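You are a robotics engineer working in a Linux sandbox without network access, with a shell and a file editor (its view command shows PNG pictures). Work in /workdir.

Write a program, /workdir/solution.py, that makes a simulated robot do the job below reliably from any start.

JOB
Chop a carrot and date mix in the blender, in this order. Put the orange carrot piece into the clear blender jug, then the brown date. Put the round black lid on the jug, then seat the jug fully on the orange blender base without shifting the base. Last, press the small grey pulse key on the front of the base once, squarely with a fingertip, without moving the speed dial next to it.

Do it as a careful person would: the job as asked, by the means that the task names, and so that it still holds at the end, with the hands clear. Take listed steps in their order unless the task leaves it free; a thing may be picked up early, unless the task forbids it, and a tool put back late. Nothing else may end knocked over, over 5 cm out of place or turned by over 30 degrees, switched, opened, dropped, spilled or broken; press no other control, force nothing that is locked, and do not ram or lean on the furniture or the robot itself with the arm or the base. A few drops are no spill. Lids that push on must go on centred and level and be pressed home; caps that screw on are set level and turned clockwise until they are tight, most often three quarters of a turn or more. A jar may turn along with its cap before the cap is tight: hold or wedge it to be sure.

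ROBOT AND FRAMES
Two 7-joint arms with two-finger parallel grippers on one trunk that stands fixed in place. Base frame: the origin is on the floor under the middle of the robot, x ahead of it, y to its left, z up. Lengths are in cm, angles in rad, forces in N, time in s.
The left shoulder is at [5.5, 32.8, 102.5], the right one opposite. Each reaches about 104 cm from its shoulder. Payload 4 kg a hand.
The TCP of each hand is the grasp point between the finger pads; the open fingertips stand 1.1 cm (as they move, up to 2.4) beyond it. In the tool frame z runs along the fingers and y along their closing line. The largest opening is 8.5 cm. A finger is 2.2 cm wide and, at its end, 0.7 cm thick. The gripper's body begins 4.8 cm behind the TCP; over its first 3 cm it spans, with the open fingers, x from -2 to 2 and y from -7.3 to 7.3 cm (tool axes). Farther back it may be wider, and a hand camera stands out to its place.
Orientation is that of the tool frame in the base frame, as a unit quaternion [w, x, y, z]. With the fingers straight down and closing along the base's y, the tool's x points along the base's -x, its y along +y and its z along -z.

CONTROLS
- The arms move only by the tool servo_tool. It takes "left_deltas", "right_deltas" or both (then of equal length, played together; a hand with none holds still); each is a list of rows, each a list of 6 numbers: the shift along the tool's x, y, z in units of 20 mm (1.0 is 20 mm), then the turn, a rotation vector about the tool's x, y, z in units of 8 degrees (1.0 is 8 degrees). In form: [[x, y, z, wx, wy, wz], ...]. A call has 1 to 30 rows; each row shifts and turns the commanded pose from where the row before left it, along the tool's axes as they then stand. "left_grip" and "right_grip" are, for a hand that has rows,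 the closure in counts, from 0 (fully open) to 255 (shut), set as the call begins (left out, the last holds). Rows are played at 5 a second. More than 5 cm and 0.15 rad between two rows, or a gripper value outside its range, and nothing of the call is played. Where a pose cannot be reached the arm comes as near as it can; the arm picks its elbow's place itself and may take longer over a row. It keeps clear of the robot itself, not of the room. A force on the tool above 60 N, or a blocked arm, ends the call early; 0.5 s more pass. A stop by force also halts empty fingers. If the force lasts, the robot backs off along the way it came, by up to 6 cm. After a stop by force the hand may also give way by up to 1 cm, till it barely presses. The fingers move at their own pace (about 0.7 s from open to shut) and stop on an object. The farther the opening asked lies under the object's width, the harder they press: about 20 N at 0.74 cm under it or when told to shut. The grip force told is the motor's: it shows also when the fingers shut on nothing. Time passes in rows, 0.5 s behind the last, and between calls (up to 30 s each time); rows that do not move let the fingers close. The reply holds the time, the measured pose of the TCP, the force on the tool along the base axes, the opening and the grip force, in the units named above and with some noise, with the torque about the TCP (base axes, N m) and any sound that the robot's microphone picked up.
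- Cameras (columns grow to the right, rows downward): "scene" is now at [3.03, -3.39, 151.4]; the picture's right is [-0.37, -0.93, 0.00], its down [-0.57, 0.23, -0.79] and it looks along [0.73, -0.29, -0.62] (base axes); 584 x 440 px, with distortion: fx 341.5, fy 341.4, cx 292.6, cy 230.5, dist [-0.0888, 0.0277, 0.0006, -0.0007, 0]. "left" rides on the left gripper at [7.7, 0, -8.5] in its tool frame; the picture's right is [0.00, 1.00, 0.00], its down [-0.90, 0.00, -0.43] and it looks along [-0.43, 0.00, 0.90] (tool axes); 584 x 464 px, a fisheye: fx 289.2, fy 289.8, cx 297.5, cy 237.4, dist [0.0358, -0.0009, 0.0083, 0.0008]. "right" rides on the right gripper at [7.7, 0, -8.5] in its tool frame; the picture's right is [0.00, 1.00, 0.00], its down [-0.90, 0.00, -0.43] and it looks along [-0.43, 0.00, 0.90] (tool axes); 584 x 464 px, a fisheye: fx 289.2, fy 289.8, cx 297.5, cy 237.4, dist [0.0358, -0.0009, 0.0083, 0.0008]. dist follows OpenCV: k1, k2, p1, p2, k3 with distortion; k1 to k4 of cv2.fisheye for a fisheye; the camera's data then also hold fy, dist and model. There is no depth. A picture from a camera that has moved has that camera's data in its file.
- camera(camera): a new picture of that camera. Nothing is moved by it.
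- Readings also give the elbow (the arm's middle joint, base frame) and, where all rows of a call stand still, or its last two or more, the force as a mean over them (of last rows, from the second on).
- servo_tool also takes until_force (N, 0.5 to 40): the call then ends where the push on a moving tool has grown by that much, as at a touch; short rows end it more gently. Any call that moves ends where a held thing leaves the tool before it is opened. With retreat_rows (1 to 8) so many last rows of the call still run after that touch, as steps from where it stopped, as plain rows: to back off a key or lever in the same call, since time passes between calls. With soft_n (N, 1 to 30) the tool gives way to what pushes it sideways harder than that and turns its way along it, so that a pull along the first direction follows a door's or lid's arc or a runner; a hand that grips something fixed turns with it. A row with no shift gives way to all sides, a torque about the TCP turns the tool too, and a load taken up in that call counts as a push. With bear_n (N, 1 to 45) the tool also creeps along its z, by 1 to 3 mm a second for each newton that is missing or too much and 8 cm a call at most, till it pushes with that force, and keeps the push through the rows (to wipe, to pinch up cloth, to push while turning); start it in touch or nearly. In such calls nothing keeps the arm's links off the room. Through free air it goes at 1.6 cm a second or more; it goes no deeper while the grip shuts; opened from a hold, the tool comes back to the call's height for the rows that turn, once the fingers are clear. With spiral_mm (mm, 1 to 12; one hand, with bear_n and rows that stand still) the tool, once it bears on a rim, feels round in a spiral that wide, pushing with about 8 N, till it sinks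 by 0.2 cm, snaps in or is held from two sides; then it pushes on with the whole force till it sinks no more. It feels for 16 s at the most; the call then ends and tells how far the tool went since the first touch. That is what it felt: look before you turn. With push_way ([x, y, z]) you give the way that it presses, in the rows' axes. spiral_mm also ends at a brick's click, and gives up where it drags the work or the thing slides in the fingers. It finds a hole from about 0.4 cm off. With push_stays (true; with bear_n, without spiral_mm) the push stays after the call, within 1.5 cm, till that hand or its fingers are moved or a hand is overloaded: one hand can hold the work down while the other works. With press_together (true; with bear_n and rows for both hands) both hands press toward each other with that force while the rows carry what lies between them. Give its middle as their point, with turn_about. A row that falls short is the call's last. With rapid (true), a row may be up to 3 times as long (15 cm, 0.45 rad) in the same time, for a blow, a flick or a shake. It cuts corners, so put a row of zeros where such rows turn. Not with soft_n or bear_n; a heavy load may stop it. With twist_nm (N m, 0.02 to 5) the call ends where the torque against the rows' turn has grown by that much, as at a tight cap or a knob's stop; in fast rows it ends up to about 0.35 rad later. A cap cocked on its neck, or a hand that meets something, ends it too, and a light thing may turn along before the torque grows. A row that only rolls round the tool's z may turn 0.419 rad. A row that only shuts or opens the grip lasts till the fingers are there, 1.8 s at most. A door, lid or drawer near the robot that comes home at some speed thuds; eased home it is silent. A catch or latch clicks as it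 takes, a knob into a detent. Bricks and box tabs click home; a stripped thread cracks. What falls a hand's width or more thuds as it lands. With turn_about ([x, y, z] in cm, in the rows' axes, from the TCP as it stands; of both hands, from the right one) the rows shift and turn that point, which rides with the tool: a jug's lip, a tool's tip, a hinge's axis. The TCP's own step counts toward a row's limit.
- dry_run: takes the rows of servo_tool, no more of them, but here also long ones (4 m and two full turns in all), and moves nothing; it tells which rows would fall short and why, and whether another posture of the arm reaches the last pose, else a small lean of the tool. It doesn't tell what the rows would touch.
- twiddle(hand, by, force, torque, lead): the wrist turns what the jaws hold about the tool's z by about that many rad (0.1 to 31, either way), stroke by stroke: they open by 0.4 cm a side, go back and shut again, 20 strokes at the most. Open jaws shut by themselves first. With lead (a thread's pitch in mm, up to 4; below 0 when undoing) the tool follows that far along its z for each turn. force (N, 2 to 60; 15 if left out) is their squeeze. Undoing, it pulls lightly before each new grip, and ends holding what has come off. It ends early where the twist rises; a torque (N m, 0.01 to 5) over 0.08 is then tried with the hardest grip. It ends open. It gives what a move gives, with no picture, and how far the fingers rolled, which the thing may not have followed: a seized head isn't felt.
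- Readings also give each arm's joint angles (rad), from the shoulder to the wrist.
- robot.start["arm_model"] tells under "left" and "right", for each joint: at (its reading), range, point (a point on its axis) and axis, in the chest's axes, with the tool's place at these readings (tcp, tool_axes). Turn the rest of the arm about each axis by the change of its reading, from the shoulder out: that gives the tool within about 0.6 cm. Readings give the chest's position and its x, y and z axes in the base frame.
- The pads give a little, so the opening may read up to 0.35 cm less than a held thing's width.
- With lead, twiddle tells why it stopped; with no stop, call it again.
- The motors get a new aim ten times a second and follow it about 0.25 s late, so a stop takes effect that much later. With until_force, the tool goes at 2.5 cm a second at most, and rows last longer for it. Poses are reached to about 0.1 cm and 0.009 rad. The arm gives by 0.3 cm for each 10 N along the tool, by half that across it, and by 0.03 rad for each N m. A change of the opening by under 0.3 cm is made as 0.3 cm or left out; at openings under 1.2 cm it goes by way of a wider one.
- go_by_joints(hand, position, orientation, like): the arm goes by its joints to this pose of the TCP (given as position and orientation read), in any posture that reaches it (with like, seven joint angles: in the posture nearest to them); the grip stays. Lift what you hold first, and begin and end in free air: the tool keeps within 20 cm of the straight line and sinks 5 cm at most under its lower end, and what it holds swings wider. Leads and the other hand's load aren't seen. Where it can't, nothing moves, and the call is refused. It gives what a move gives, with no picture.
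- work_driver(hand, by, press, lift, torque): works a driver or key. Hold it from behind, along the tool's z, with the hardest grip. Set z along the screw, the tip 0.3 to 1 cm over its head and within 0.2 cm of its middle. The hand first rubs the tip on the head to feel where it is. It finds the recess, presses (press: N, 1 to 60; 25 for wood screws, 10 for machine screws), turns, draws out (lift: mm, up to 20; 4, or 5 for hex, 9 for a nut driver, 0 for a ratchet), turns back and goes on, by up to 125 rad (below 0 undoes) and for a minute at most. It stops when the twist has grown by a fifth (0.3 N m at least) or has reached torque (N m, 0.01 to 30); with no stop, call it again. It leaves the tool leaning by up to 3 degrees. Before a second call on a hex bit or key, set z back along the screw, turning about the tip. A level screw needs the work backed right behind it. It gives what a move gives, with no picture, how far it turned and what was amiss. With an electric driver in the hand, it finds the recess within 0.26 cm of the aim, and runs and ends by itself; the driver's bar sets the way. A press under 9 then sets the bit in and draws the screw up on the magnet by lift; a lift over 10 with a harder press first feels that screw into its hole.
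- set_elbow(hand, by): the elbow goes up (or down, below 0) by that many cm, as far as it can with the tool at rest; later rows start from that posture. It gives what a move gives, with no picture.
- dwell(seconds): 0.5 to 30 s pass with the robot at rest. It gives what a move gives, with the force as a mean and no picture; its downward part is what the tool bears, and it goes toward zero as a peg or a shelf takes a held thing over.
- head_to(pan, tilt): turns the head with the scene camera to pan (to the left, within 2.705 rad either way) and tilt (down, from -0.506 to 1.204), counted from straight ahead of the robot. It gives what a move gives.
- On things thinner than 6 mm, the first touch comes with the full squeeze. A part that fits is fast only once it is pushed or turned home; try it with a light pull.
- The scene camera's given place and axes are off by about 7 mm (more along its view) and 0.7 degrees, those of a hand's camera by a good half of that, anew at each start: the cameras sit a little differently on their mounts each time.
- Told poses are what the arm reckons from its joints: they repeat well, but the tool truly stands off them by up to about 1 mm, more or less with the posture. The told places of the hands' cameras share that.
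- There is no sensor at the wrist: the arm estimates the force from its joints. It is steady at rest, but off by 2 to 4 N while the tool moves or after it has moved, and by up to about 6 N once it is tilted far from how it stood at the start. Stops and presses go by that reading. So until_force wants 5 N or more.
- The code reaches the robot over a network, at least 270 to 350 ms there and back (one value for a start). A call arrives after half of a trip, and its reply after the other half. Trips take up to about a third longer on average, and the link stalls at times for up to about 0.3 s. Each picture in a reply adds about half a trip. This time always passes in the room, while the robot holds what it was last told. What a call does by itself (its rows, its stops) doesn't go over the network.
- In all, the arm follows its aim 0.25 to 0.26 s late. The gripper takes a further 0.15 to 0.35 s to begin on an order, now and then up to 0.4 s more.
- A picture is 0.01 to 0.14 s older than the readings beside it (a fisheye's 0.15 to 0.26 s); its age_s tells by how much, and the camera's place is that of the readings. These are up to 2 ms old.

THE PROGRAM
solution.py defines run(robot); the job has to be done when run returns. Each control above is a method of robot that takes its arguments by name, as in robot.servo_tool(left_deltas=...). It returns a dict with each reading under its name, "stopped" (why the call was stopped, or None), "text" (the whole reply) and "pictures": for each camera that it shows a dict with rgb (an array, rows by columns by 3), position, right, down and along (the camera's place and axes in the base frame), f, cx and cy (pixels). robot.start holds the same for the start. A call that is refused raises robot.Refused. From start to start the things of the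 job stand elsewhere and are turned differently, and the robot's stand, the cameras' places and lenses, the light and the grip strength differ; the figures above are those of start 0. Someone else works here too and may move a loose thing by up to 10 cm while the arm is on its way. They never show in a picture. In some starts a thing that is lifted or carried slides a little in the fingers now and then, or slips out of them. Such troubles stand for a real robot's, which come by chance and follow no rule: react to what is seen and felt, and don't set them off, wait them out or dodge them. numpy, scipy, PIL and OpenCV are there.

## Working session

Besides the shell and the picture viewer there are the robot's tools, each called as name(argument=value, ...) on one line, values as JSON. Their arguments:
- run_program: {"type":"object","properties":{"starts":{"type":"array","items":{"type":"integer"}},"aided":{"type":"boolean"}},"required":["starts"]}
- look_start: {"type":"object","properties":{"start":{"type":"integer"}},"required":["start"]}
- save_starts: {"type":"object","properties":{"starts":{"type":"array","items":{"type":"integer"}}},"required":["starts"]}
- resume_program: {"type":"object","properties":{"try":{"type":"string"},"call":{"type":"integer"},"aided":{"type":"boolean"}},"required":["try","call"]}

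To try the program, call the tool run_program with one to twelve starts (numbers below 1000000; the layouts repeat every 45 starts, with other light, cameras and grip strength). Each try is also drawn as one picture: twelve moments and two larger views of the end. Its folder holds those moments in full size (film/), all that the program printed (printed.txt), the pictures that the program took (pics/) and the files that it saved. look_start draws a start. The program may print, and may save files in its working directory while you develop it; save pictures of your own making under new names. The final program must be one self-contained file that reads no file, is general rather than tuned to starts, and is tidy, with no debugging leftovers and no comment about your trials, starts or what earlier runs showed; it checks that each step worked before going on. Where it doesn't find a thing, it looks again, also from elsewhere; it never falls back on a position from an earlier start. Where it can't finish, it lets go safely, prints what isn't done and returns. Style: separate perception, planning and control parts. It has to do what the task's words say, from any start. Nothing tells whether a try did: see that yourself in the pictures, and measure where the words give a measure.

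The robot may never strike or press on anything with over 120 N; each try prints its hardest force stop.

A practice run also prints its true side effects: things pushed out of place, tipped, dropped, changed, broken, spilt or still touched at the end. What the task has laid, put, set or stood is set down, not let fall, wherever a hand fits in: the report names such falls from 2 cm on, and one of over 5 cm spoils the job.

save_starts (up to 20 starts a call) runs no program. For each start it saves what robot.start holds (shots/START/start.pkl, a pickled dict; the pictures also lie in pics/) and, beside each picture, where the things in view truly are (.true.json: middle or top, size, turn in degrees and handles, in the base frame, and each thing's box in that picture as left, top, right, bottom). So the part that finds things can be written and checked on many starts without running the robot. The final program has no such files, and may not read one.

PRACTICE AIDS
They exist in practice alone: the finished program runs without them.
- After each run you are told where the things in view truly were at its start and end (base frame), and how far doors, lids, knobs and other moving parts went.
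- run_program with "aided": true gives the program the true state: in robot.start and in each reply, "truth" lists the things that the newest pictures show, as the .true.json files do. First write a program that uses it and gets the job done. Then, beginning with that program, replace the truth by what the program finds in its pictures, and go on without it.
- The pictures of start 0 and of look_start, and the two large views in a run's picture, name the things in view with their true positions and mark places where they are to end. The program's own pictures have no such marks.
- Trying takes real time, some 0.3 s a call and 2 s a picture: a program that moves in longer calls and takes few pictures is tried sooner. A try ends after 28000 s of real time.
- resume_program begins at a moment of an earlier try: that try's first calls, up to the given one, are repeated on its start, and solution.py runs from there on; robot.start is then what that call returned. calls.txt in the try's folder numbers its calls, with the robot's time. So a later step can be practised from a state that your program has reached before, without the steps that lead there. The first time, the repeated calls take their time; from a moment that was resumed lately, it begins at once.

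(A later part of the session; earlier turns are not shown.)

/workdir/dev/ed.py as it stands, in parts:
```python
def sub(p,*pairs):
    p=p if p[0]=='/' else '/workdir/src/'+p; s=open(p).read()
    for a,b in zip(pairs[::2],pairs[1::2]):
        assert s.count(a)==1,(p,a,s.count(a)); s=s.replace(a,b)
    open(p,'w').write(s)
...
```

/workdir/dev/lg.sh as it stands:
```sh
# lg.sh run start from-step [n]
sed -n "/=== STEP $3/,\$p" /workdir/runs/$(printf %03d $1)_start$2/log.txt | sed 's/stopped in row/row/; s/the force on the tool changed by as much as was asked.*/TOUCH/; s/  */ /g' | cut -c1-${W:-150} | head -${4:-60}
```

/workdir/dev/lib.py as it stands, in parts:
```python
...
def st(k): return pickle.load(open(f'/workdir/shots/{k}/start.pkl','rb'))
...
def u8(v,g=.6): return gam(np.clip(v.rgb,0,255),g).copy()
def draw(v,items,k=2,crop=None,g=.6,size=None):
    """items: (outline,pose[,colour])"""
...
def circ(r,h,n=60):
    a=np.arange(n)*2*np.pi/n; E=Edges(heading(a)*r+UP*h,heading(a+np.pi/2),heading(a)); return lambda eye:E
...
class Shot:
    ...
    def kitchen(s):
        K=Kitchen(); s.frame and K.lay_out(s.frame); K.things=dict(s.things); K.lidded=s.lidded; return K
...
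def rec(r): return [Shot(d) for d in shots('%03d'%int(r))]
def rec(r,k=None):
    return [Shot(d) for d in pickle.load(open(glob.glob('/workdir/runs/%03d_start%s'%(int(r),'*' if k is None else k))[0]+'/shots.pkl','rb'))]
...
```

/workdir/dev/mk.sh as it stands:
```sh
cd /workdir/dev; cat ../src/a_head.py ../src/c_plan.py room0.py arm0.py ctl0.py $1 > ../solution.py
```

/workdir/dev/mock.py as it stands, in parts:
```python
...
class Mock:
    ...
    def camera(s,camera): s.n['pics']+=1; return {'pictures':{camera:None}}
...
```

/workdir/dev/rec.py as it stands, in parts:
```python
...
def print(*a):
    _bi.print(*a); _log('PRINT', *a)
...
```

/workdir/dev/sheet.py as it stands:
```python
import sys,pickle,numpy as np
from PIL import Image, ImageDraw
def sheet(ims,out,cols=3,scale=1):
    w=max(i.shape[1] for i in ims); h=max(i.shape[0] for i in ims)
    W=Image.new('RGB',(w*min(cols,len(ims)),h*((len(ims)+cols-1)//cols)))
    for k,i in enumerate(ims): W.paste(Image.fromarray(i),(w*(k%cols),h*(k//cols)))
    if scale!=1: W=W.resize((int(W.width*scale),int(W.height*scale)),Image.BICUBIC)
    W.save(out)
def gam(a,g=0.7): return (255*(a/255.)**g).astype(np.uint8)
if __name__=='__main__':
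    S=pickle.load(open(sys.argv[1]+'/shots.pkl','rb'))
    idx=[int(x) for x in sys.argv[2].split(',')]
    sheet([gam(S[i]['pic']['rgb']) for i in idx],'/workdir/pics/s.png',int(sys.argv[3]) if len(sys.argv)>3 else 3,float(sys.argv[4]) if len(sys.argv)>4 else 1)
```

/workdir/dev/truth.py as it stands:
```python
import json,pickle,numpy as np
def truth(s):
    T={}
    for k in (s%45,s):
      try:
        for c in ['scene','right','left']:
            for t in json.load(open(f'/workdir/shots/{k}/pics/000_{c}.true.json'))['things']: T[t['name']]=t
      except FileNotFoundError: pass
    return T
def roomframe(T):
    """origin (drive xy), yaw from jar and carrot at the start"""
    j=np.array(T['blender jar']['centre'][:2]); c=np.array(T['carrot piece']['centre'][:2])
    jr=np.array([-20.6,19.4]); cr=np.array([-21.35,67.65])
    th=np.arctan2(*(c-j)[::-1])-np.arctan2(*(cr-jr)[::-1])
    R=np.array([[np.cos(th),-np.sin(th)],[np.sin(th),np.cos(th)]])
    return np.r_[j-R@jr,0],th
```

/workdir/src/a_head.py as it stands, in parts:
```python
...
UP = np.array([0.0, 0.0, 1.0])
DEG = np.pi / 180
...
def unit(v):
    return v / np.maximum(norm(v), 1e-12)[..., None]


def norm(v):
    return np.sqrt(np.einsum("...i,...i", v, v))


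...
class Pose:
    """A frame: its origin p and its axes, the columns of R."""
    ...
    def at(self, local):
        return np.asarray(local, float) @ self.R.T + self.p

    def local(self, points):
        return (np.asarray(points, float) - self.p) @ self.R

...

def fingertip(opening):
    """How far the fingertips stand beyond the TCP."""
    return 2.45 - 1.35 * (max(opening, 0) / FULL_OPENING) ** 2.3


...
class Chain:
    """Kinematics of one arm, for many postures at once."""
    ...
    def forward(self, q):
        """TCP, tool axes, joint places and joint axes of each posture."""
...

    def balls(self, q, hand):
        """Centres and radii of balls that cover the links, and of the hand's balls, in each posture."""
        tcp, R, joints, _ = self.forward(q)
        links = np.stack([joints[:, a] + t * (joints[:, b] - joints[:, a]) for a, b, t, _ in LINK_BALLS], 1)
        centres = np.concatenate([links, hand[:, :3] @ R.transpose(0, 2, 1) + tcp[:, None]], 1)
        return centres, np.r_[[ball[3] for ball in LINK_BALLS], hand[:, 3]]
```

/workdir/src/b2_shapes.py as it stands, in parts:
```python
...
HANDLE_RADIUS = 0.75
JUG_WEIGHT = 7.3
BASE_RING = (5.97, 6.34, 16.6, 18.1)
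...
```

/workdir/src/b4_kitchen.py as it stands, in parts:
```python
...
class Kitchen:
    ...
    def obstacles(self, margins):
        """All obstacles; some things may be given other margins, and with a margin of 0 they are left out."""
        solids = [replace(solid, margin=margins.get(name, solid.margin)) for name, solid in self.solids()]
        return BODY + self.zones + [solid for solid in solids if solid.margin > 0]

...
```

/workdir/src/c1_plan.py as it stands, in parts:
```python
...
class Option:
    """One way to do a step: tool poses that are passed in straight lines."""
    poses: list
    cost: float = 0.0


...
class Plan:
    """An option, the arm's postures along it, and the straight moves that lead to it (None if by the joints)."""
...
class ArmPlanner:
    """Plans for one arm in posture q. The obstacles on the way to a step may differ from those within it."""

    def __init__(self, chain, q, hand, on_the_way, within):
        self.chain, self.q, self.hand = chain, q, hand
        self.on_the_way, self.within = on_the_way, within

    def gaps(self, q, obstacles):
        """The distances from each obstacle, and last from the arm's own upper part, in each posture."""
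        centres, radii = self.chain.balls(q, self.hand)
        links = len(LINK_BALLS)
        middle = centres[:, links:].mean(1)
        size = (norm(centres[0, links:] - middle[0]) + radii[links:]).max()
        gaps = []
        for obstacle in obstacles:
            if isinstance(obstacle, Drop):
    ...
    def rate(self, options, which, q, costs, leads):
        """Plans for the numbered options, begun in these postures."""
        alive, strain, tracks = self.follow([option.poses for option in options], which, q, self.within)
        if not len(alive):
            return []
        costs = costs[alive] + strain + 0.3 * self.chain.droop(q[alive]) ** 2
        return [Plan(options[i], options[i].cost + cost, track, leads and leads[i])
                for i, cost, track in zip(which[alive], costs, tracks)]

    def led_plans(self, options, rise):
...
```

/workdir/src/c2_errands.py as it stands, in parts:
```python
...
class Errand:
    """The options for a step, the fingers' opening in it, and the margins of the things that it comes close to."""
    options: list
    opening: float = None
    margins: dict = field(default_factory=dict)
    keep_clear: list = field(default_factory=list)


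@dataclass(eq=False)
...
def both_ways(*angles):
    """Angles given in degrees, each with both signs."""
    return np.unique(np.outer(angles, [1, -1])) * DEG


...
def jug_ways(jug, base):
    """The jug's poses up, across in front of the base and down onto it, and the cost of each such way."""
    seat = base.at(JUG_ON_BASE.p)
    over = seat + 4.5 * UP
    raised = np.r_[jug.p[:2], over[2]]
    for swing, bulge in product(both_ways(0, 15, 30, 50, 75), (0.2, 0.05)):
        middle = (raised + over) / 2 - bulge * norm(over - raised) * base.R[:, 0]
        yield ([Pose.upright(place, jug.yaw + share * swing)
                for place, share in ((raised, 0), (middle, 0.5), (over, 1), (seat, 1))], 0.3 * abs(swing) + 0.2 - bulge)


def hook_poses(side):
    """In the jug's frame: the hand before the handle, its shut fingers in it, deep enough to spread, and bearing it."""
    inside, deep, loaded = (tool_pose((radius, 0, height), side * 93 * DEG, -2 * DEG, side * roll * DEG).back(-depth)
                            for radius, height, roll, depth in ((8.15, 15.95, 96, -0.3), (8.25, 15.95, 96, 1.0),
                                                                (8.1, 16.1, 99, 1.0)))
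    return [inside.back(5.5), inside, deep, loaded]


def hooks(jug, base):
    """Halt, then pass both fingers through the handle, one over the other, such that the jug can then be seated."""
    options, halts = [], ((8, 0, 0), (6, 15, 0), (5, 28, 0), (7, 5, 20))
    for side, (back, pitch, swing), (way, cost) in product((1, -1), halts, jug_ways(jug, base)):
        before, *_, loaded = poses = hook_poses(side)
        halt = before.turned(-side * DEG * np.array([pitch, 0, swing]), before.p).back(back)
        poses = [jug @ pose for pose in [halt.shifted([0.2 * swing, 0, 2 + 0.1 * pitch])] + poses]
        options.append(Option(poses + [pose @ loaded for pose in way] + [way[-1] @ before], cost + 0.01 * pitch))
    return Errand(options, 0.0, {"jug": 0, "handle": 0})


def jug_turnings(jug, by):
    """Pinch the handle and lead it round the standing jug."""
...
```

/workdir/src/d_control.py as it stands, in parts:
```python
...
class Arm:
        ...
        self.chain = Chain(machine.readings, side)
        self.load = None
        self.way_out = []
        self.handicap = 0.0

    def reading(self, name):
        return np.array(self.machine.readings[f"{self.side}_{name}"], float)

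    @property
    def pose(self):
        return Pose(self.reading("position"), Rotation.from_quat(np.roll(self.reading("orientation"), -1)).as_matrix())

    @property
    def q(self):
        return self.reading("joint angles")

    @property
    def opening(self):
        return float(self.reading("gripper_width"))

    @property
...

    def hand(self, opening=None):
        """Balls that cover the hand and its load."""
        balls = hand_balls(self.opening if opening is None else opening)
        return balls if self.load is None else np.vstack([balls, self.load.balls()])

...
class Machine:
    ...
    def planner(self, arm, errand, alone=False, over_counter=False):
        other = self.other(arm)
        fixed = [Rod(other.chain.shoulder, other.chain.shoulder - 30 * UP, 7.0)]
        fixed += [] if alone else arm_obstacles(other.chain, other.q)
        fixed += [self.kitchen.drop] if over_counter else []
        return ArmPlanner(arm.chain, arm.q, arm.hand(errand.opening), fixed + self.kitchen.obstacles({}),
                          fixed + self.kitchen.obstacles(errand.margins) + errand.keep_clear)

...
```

```bash
cd /workdir/dev; cat > e1.py <<'EOF'
from ed import *
sub('a_head.py',
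'''

def fingertip(opening):''','''UPPER_ARM_WEIGHT, FOREARM_WEIGHT, HAND_WEIGHT = 22.8, 15.8, 26.3
HAND_MIDDLE = (0.5, 0.0, -15.6)
SHOULDER_STRENGTH = 39.0  # N m


def fingertip(opening):''',
'''    def balls(self, q, hand):''','''    def burden(self, q, weight, place):
        """The torque (N m) on the shoulder's lifting joint in each posture, with a weight at a place in the tool frame."""
        tcp, R, joints, axes = self.forward(q)
        loads = ((UPPER_ARM_WEIGHT, joints[:, [1, 3]].mean(1)), (FOREARM_WEIGHT, joints[:, [3, 5]].mean(1)),
                 (HAND_WEIGHT, tcp + R @ HAND_MIDDLE), (weight, tcp + R @ place))
        moment = sum(force * (point - self.shoulder) for force, point in loads)
        return np.abs((np.cross(moment, UP) * axes[:, 1]).sum(-1)) / 100

    def balls(self, q, hand):''')
sub('c1_plan.py',
'''    """One way to do a step: tool poses that are passed in straight lines."""
    poses: list
    cost: float = 0.0
''','''    """One way to do a step: tool poses that are passed in straight lines."""
    poses: list
    cost: float = 0.0
''',
'''    """Plans for one arm in posture q. The obstacles on the way to a step may differ from those within it."""

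    def __init__(self, chain, q, hand, on_the_way, within):
        self.chain, self.q, self.hand = chain, q, hand
''','''    """Plans for one arm in posture q. The obstacles on the way to a step may differ from those within it.

    A heavy thing that the step lifts is given by its weight and its place in the tool frame."""

    def __init__(self, chain, q, hand, on_the_way, within, lifts=None):
        self.chain, self.q, self.hand, self.lifts = chain, q, hand, lifts
''',
'''        return [Plan(options[i], options[i].cost + cost, track, leads and leads[i])
                for i, cost, track in zip(which[alive], costs, tracks)]
''','''        if self.lifts:
            spare = SHOULDER_STRENGTH - self.chain.burden(tracks.reshape(-1, 7), *self.lifts).reshape(len(alive), -1).max(1)
            costs += np.where(spare > 0.5, 2 * np.maximum(1 - spare / 3, 0) ** 2, np.inf)
        return [Plan(options[i], options[i].cost + cost, track, leads and leads[i])
                for i, cost, track in zip(which[alive], costs, tracks) if cost < np.inf]
''')
sub('c2_errands.py',
'''    keep_clear: list = field(default_factory=list)
''','''    keep_clear: list = field(default_factory=list)
    lifts: tuple = None
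''',
'both_ways(0, 15, 30, 50, 75), (0.2, 0.05)','both_ways(0, 15, 27, 38, 52, 75), (0.2, 0.05)',
'''    return Errand(options, 0.0, {"jug": 0, "handle": 0})


def jug_turnings''','''    return Errand(options, 0.0, {"jug": 0, "handle": 0, "seat": 0}, lifts=(JUG_WEIGHT, loaded.local(JUG_MIDDLE)))


def jug_turnings''')
sub('b2_shapes.py','JUG_WEIGHT = 7.3','JUG_WEIGHT, JUG_MIDDLE = 7.3, (0.8, 0.0, 12.0)')
sub('d_control.py',
'fixed + self.kitchen.obstacles(errand.margins) + errand.keep_clear)','fixed + self.kitchen.obstacles(errand.margins) + errand.keep_clear, errand.lifts)',
'''    def hand(self, opening=None):''','''    @property
    def torque(self):
        return self.reading("ft_torque")

    def hand(self, opening=None):''')
EOF
./py e1.py; cat > t15.py <<'EOF'
from lib import *
G=hook_poses(1)[-1].local(JUG_MIDDLE); print(G, hook_poses(-1)[-1].local(JUG_MIDDLE))
for k,h,q in ((15,'right',[[0.539, 0.925, 0.084, 0.867, -1.175, -0.541, -0.67],[0.534, 0.95, 0.079, 0.815, -1.215, -0.531, -0.62]]),(6,'left',[[0.365, 0.972, -0.304, 0.803, 2.08, 0.717, -0.154],[0.368, 0.996, -0.304, 0.75, 2.056, 0.703, -0.115]])):
    print(Chain(st(k),h).burden(np.array(q),7.3,G), Chain(st(k),h).burden(np.array(q),7.3,hook_poses(-1)[-1].local(JUG_MIDDLE)))
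EOF
./py t15.py; W=170 sh lg.sh 22 0 date 140
```

```text
[-6.56  5.2  -0.76] [-6.56 -5.2  -0.76]
[38.94 39.41] [38.86 39.32]
[39.33 39.75] [39.36 39.78]
 60 === STEP date
 60 plan R cost 4.16 (1.74) lead None route 2 yaw 27 pitch 64 [-2.39 -0.99 -2.74 0.69 -0.34 1.07 0.31]
 65 R JOINTS err 0.03 q [-2.29 -0.39 -2.41 0.9 -0.66 1.18 0.58] [-16.7 60.7 46.5] F [ 1.4 -1.8 -0.9] w 4.28
 69 R JOINTS err 0.04 q [-2.39 -0.99 -2.74 0.69 -0.34 1.07 0.31] [-8.1 70.8 10.3] F [ 0.9 -0.7 0.8] w 4.28
 69 plan R cost 3.63 (1.74) lead 1 route None yaw 27 pitch 64 [-2.38 -0.99 -2.69 0.69 -0.38 1.07 0.32]
 70 R servo 2 [-8.1 70.7 10.1] F [ 1.6 -1.2 0.6] w 4.28
 70 PIC 10 right eye [-6.6 74.3 21.2]
 70 see 10 r date s0.96 n114 err [-0.04 -0.22 -0. ] -2deg
 76 R servo 18 force=8.0 [-5.4 72.3 3. ] F [0.2 0. 1.1] w 4.28
 78 R servo 7 _grip=255 [-5.3 72.3 3.1] F [0.6 0.4 3. ] w 1.48
 80 R servo 5 [-5.4 72.4 8.9] F [0.6 0.3 0. ] w 1.44
 80 NOPLAN 309
 80 plan R cost 2.74 (0.05) lead None route 2 yaw 28 pitch 74 [-0.27 0.6 -0.08 0.64 -0.13 1.7 0.7 ]
 89 R JOINTS err 0.13 q [-2.29 0.16 -2.06 0.85 -0.53 1.78 1.82] [-39. 28.2 61.2] F [ 0.9 -1.8 1.6] w 1.44
 96 R JOINTS err 0.01 q [-0.27 0.6 -0.08 0.64 -0.13 1.7 0.7 ] [-13.9 15. 32.6] F [2.1 1.9 1. ] w 1.41
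 96 plan R cost 0.05 (0.05) lead 1 route None yaw 28 pitch 74 [-0.28 0.6 -0.09 0.64 -0.12 1.7 0.7 ]
 97 R servo 2 [-14. 14.9 32.7] F [ 1.6 -0.2 0.7] w 1.41
 97 PIC 11 right eye [-9.4 17.6 43.2]
 97 see 11 r base s0.89 n73 err [ 0.03 0.04 -0.07] -0deg
 97 see 11 r jug none
 97 see 11 r lid s0.84 n48 err [ 0.05 -0.01 -0.05]
 97 PIC 12 scene eye [-73.4 57.1 66.2]
 97 see 12 s base s0.93 n167 err [ 0.1 -0.03 0.12] 0deg
 97 see 12 s jug s0.86 n164 err [-0.18 0.11 0.35] 1deg
 97 see 12 s lid s0.79 n48 err [-0.02 0.16 0.05]
 104 R servo 24 force=8.0 [-13.5 15.3 21.5] F [-0.1 -1.4 2.7] w 1.41
 104 PIC 13 right eye [-8.9 17.9 32.1]
 104 see 13 r jug s0.52 n70 nohandle err [-0.03 -0.02 0.01] 0deg
 108 R servo 7 _grip=168 [-13.5 15.3 21.5] F [-0.1 -1.4 2.8] w 2.89 !! heard: thud
 111 R servo 9 [-13.6 15.3 32.6] F [-0.9 0.8 0.3] w 2.93
 111 PIC 14 right eye [-8.9 17.9 43.1]
 111 INJUG 14 date s0.82 n75 err [ 0.02 -0.15 0.26] 7deg
 111 === STEP put_lid_on
 111 plan R cost 0.44 (0.29) lead 3 route None yaw -2 pitch 59 [ 0.47 0.3 -0.06 1.91 0.55 0.54 -0.94]
 117 R servo 19 [-22.9 43.2 12.3] F [-0.2 -1.3 1.7] w 2.93
 120 R servo 7 _grip=0 [-22.9 43.2 12.3] F [-0.2 -1.3 1.7] w 8.51
 120 PIC 15 right eye [-20.5 43.2 23.9]
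 120 see 15 r jug s0.79 n59 nohandle err [-0.03 -0.11 -0.12] 0deg
 120 see 15 r lid s0.94 n48 err [-0.05 0. 0.01]
 126 R servo 18 force=8.0 [-19. 43. 5.4] F [ 0.9 -1.4 1.4] w 8.51
 129 R servo 7 _grip=255 [-19.1 43. 5.6] F [-0.9 -1.2 5.2] w 5.87
 131 R servo 5 [-19.1 43. 10.2] F [ 0.7 -1.6 -0.5] w 5.64
 131 PRINT Trouble: neither arm finds room for it.
 131 plan R cost 0.16 (0.15) lead 1 route None yaw -2 pitch 59 [ 0.54 0.4 -0. 1.9 0.62 0.45 -1.05]
 133 R servo 3 [-21. 45.3 8.7] F [ 1.5 -2.1 0.9] w 5.64
 137 R servo 15 force=13.6 [-21. 45.1 6.1] F [-0.8 -1.8 13.4] w 5.64
 139 R servo 5 force=13.6 [-21. 45.2 6. ] F [-3.1 -4.4 23. ] w 5.68
 141 R servo 4 force=13.6 [-21. 45.2 5.6] F [-4.9 -4.4 27. ] w 5.79
 144 R servo 7 _grip=21 [-21. 45.1 5.6] F [-0.8 -1.2 -0.1] w 7.85
 146 R servo 8 [-26.1 45.4 12.7] F [2. 1.1 0.5] w 7.85
 149 R servo 3 [-26.1 45.4 14.2] F [ 0.6 -1.6 0.7] w 7.85
 149 plan R cost 0.28 (0.28) lead 1 route None yaw -2 pitch 59 [ 0.58 0.28 -0.02 1.93 0.57 0.56 -1.03]
 150 R servo 2 [-24.9 45.3 12.3] F [ 0.6 -0.9 2.3] w 7.85
 153 R servo 7 _grip=0 [-24.9 45.3 12.3] F [ 0.6 -0.9 2.4] w 8.51
 153 PIC 16 right eye [-22.6 45.4 23.9]
 153 see 16 r jug s0.71 n53 nohandle err [-0.04 -0.09 -0.14] 0deg
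 153 see 16 r lid s0.90 n48 err [-0.03 0.07 -0.08]
 159 R servo 19 force=8.0 [-20.7 45. 5.5] F [ 0.9 -2.5 1.3] w 8.51
 162 R servo 7 _grip=255 [-20.7 45.1 5.6] F [-1. -3. 3.9] w 5.87
 164 R servo 5 [-20.6 45.1 10.4] F [ 0.5 -1. -0.8] w 5.87
 164 PRINT Trouble: neither arm finds room for it.
 164 plan R cost 0.01 (0.00) lead 1 route None yaw -3 pitch 59 [ 0.55 0.41 0.02 1.88 0.61 0.45 -1.04]
 166 R servo 2 [-20.7 45.1 8.5] F [-1.3 -0.1 1.9] w 5.87
 169 R servo 14 force=13.6 [-20.6 45.2 5.6] F [-0.1 -2.8 4. ] w 5.87
 172 R servo 7 _grip=19 [-20.6 45.1 5.4] F [ 1.4 -0.7 -0.2] w 7.92
 175 R servo 8 [-25.7 45.4 14.2] F [-0.1 -0.1 1.3] w 7.92
 175 plan R cost 0.29 (0.28) lead 1 route None yaw -2 pitch 59 [ 0.58 0.29 -0. 1.92 0.56 0.55 -1.01]
 176 R servo 2 [-24.5 45.4 12.3] F [ 0.1 0.5 -0.2] w 7.92
 179 R servo 7 _grip=0 [-24.5 45.4 12.3] F [ 0.1 0.4 -0.4] w 8.51
 179 PIC 17 right eye [-22.1 45.4 23.9]
 179 see 17 r jug s0.81 n52 nohandle err [ 0. -0.12 -0.14] 0deg
 179 see 17 r lid s0.90 n48 err [-0.01 0.01 -0.06]
 184 R servo 18 force=8.0 [-20.6 45.2 5.4] F [-0.1 0. 1.5] w 8.51
 187 R servo 7 _grip=255 [-20.6 45.2 5.6] F [-1. -1.2 4.5] w 5.87
 189 R servo 5 [-20.6 45.1 10.3] F [ 0.6 0.1 -0.9] w 5.87
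 189 PRINT Trouble: neither arm finds room for it.
 189 plan R cost 0.00 (0.00) lead 1 route None yaw -2 pitch 59 [ 0.53 0.41 -0. 1.88 0.6 0.46 -1.02]
 191 R servo 2 [-20.6 45.1 8.5] F [ 0.5 -0.9 1.8] w 5.87
 195 R servo 14 force=13.6 [-20.4 45.2 5.6] F [ 0.7 -2.3 4.9] w 5.87
 199 R servo 7 _grip=19 [-20.4 45.2 5.6] F [ 0.9 -2. 1. ] w 7.88
 201 R servo 8 [-25.5 45.4 14.1] F [ 0.8 -0.7 0.1] w 7.92
 201 plan R cost 0.29 (0.29) lead 1 route None yaw -2 pitch 59 [ 0.57 0.29 -0.02 1.91 0.56 0.56 -1.01]
 203 R servo 2 [-24.4 45.4 12.3] F [-0.2 -0.3 1.3] w 7.88
 206 R servo 7 _grip=0 [-24.4 45.4 12.3] F [-0.2 -0.3 1.4] w 8.47
 206 PIC 18 right eye [-22. 45.4 23.9]
 206 see 18 r jug s0.73 n52 nohandle err [-0. -0.14 -0.15] 0deg
 206 see 18 r lid s0.90 n48 err [-0.04 0.02 -0.06]
 211 R servo 18 force=8.0 [-20.4 45.2 5.5] F [-1.2 -2. 0.5] w 8.47
 214 R servo 7 _grip=255 [-20.4 45.2 5.6] F [-0.8 -2.2 2.3] w 5.93
 216 R servo 5 [-20.3 45.1 10.5] F [-2. -0.2 -0.3] w 5.87
 216 PRINT Trouble: neither arm finds room for it.
 216 plan R cost 0.01 (0.00) lead 1 route None yaw -2 pitch 59 [ 0.55 0.42 0.02 1.88 0.6 0.45 -1.03]
 218 R servo 2 [-20.4 45.1 8.5] F [0. 0.1 1.2] w 5.87
 221 R servo 14 force=13.6 [-20.3 45.3 5.6] F [ 0.7 -1.9 4.3] w 5.87
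 224 R servo 7 _grip=19 [-20.4 45.3 5.3] F [ 0.2 -1.6 0.3] w 7.92
 226 R servo 8 [-25.5 45.6 14.3] F [ 0.8 -0.7 -0.9] w 7.92
 226 plan R cost 0.29 (0.29) lead 1 route None yaw -2 pitch 59 [ 0.59 0.29 0. 1.91 0.55 0.56 -1. ]
 228 R servo 2 [-24.3 45.5 12.3] F [ 0. -0.8 0.9] w 7.92
 231 R servo 7 _grip=0 [-24.3 45.5 12.3] F [-0.1 -0.9 1. ] w 8.51
 231 PIC 19 right eye [-21.9 45.6 23.9]
 231 see 19 r jug s0.73 n52 nohandle err [ 0. -0.13 -0.17] 0deg
 231 see 19 r lid s0.90 n48 err [-0.01 0.06 -0.06]
 236 R servo 18 force=8.0 [-20.3 45.4 5.5] F [-0.7 -1.1 0.9] w 8.51
 239 R servo 7 _grip=255 [-20.4 45.4 5.6] F [-0.4 0.9 3.6] w 5.87
 241 R servo 5 [-20.3 45.3 10.4] F [ 0.9 -0.8 -2.7] w 5.87
 241 PRINT Trouble: neither arm finds room for it.
 241 plan R cost 0.01 (0.00) lead 1 route None yaw -2 pitch 60 [ 0.55 0.42 0.02 1.87 0.57 0.46 -1. ]
 243 R servo 2 [-20.4 45.3 8.5] F [-1. -0.3 0.3] w 5.87
 247 R servo 14 force=13.6 [-20.4 45.3 5.6] F [ 0. -1.2 6.3] w 5.87
 250 R servo 7 _grip=19 [-20.4 45.3 5.6] F [1.2 0. 2.1] w 7.92
 252 R servo 8 [-25.4 45.5 14.1] F [-1.2 -0.8 0.6] w 7.92
 252 PRINT Not done: put the lid on; seat the jug on the base; press the pulse key; take the hand away.
 252 PRINT t 252 real 572 cpu 28 pics 20
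```

```bash
cd /workdir/dev; cat > t16.py <<'EOF'
from lib import *
S=rec(22,0); F=S[-1].frame
for i,s in enumerate(S[:16]):
    print(i,s.cam,round(s.t),[(n,F.local(t.get('centre',t.get('top'))).round(1).tolist(),t.get('size'),t.get('yaw'),t.get('tilt')) for n,t in s.T.items() if 'spoon' in n or 'fork' in n or 'knife' in n])
print([(n,F.local(t.get('centre',t.get('top'))).round(1).tolist(),t.get('size'),t.get('yaw')) for n,t in S[-1].allT.items()], F.yaw/DEG)
cv2.imwrite('/workdir/dev/v.png',np.vstack([np.hstack([u8(S[10].view),u8(S[15].view)]),np.hstack([u8(S[11].view),u8(S[7].view)[:464] if S[7].cam!='scene' else u8(S[8].view)])])[...,::-1])
EOF
./py t16.py
```

```text
0 scene 0 []
1 right 0 []
2 left 0 []
3 scene 9 [('steel table spoon', [-5.4, 57.9, 9.2], [18.8, 3.5, 1.0], 3.0, 69)]
4 right 9 [('steel table spoon', [-5.4, 57.9, 9.2], [18.8, 3.5, 1.0], 3.0, 69)]
5 right 25 [('steel table spoon', [4.2, 54.9, 9.1], [18.8, 3.5, 1.0], 147.0, 68)]
6 right 42 [('steel table spoon', [-5.4, 57.9, 9.2], [18.8, 3.5, 1.0], 3.0, 69)]
7 right 48 [('steel table spoon', [-1.7, 52.9, 9.2], [18.8, 3.5, 1.0], 75.0, 69)]
8 right 54 [('steel table spoon', [-1.7, 52.9, 9.2], [18.8, 3.5, 1.0], 75.0, 69)]
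9 right 60 []
10 right 70 [('steel table spoon', [4.2, 54.9, 9.1], [18.8, 3.5, 1.0], 147.0, 68)]
11 right 97 [('steel table spoon', [-1.7, 52.9, 9.2], [18.8, 3.5, 1.0], 75.0, 69)]
12 scene 97 []
13 right 104 [('steel table spoon', [-1.7, 52.9, 9.2], [18.8, 3.5, 1.0], 75.0, 69)]
14 right 111 []
15 right 120 [('steel table spoon', [4.2, 54.9, 9.1], [18.8, 3.5, 1.0], 147.0, 68)]
[('carrot piece', [-15.7, 15.4, 3.6], [3.0, 3.0, 5.5], -14.0), ('blender jar', [-14.9, 13.7, 12.6], [15.0, 18.8, 25.0], 140.0), ('date', [-11.1, 14.9, 2.9], [3.8, 1.9, 1.8], 72.0), ('blender lid', [-20.3, 45.2, 2.7], [16.0, 16.0, 5.2], -178.0), ('blender jar mouth', [-13.3, 15.4, 25.0], [14.0, 14.0], 140.0), ('blender drive', [-0.0, -0.0, 16.6], [11.6, 11.6], -87.0), ('blender beater', [-13.3, 15.4, 3.1], None, None), ('faceted water tumbler', [-1.1, 100.4, 8.9], [7.0, 7.0, 11.0], -177.0), ('juicer switch', [-5.1, 24.7, 6.6], None, None), ('10 litre water bottle', [-50.6, -17.0, 23.1], [18.4, 18.4, 40.0], -177.0), ('20 litre water bottle', [-71.6, -5.9, 26.1], [25.6, 25.6, 46.0], -177.0), ('blender pulse key', [-10.5, -4.0, 11.5], None, None), ('blender speed dial', [-11.2, 2.1, 10.8], None, None), ('centrifugal juicer', [0.7, 33.3, 18.0], [27.4, 23.0, 36.0], -87.0), ('steel table spoon', [4.2, 54.9, 9.1], [18.8, 3.5, 1.0], 147.0), ('cutlery basket', [0.0, 57.9, 6.6], [14.4, 13.7, 13.0], -177.0), ('blender', [-0.1, -0.0, 9.0], [19.6, 19.8, 18.0], -87.0), ('small pail', [-7.1, -21.0, 18.1], [16.0, 15.2, 13.0], -177.0), ('centrifugal juicer plug', [19.7, 42.9, 29.1], [3.6, 4.0, 4.3], -87.0), ('milk powder tin', [-7.1, -21.0, 5.8], [12.0, 12.0, 11.5], -127.0), ('centrifugal juicer cord', [16.7, 41.5, 8.6], None, None)] 2.900176772584717
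```

View /workdir/dev/v.png

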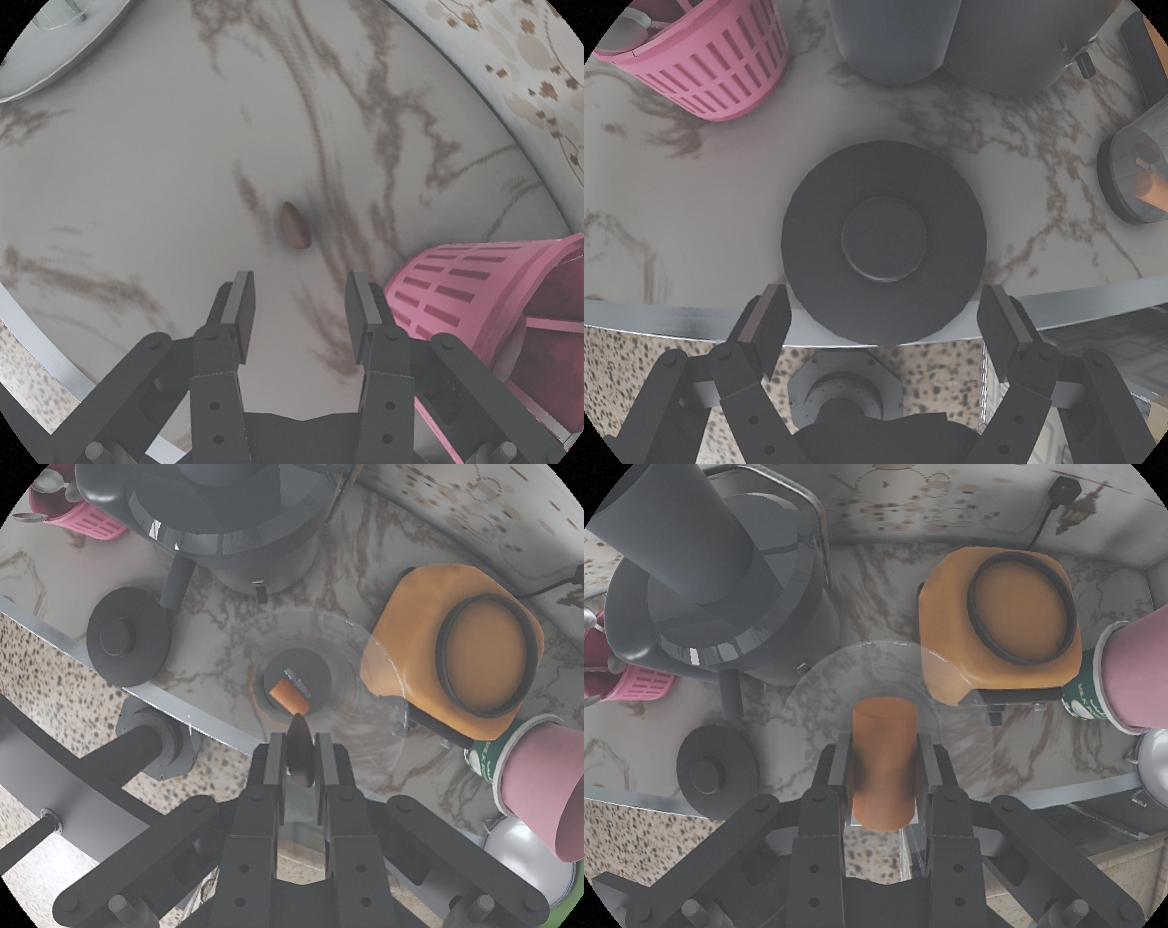

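```bash
cd /workdir/dev; ls ../runs/022_start0; cat > t16.py <<'EOF'
from lib import *
import itertools
C=[]
for r,k in ((22,0),(22,4),(22,26),(22,1),(21,2),(22,15),(22,6)):
    S=rec(r,k); F=S[-1].frame
    for i,s in enumerate(S):
        if s.cam=='scene': continue
        d=F.at([1,33,15])-s.camera.p
        if unit(d)@s.camera.R[:,2]>.75 and norm(d)<60: C.append((r,k,i,F.local(s.camera.p).round(),s,F))
pick=[C[0]]
while len(pick)<6: pick.append(max(C,key=lambda c:min(norm(c[3]-p[3]) for p in pick)))
ims=[]
for r,k,i,e,s,F in pick:
    print(r,k,i,e)
    it=[(circ(rr,h),Pose(F.at([x,y,0])),col) for x,y,rr,hs,col in ((2,30,10.3,(15,21),(0,255,0)),(2,30,8.5,(0,),(0,255,0)),(2,30,4.5,(24,36),(255,255,0)),(2,41,6,(0,22),(0,255,255)),(-9.5,33,1.3,(10,),(255,0,0)),(-.5,55.5,9.5,(19,),(255,0,255)),(0,58,7.2,(13,),(255,255,255))) for h in hs]
    ims.append(draw(s.view,it,crop=15,size=520))
cv2.imwrite('/workdir/dev/v.png',np.vstack([np.hstack(ims[:3]),np.hstack(ims[3:])])[...,::-1])
EOF
./py t16.py
```

```text
calls.txt
film
film.png
log.txt
pics
printed.txt
shots.pkl
solution.py
22 0 1 [-48.  25.  37.]
22 6 17 [-12.  48.  47.]
22 1 30 [-23.  -2.  55.]
22 15 2 [-33.  66.  36.]
21 2 10 [-14.  20.  43.]
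22 4 50 [-40.  19.  14.]
```

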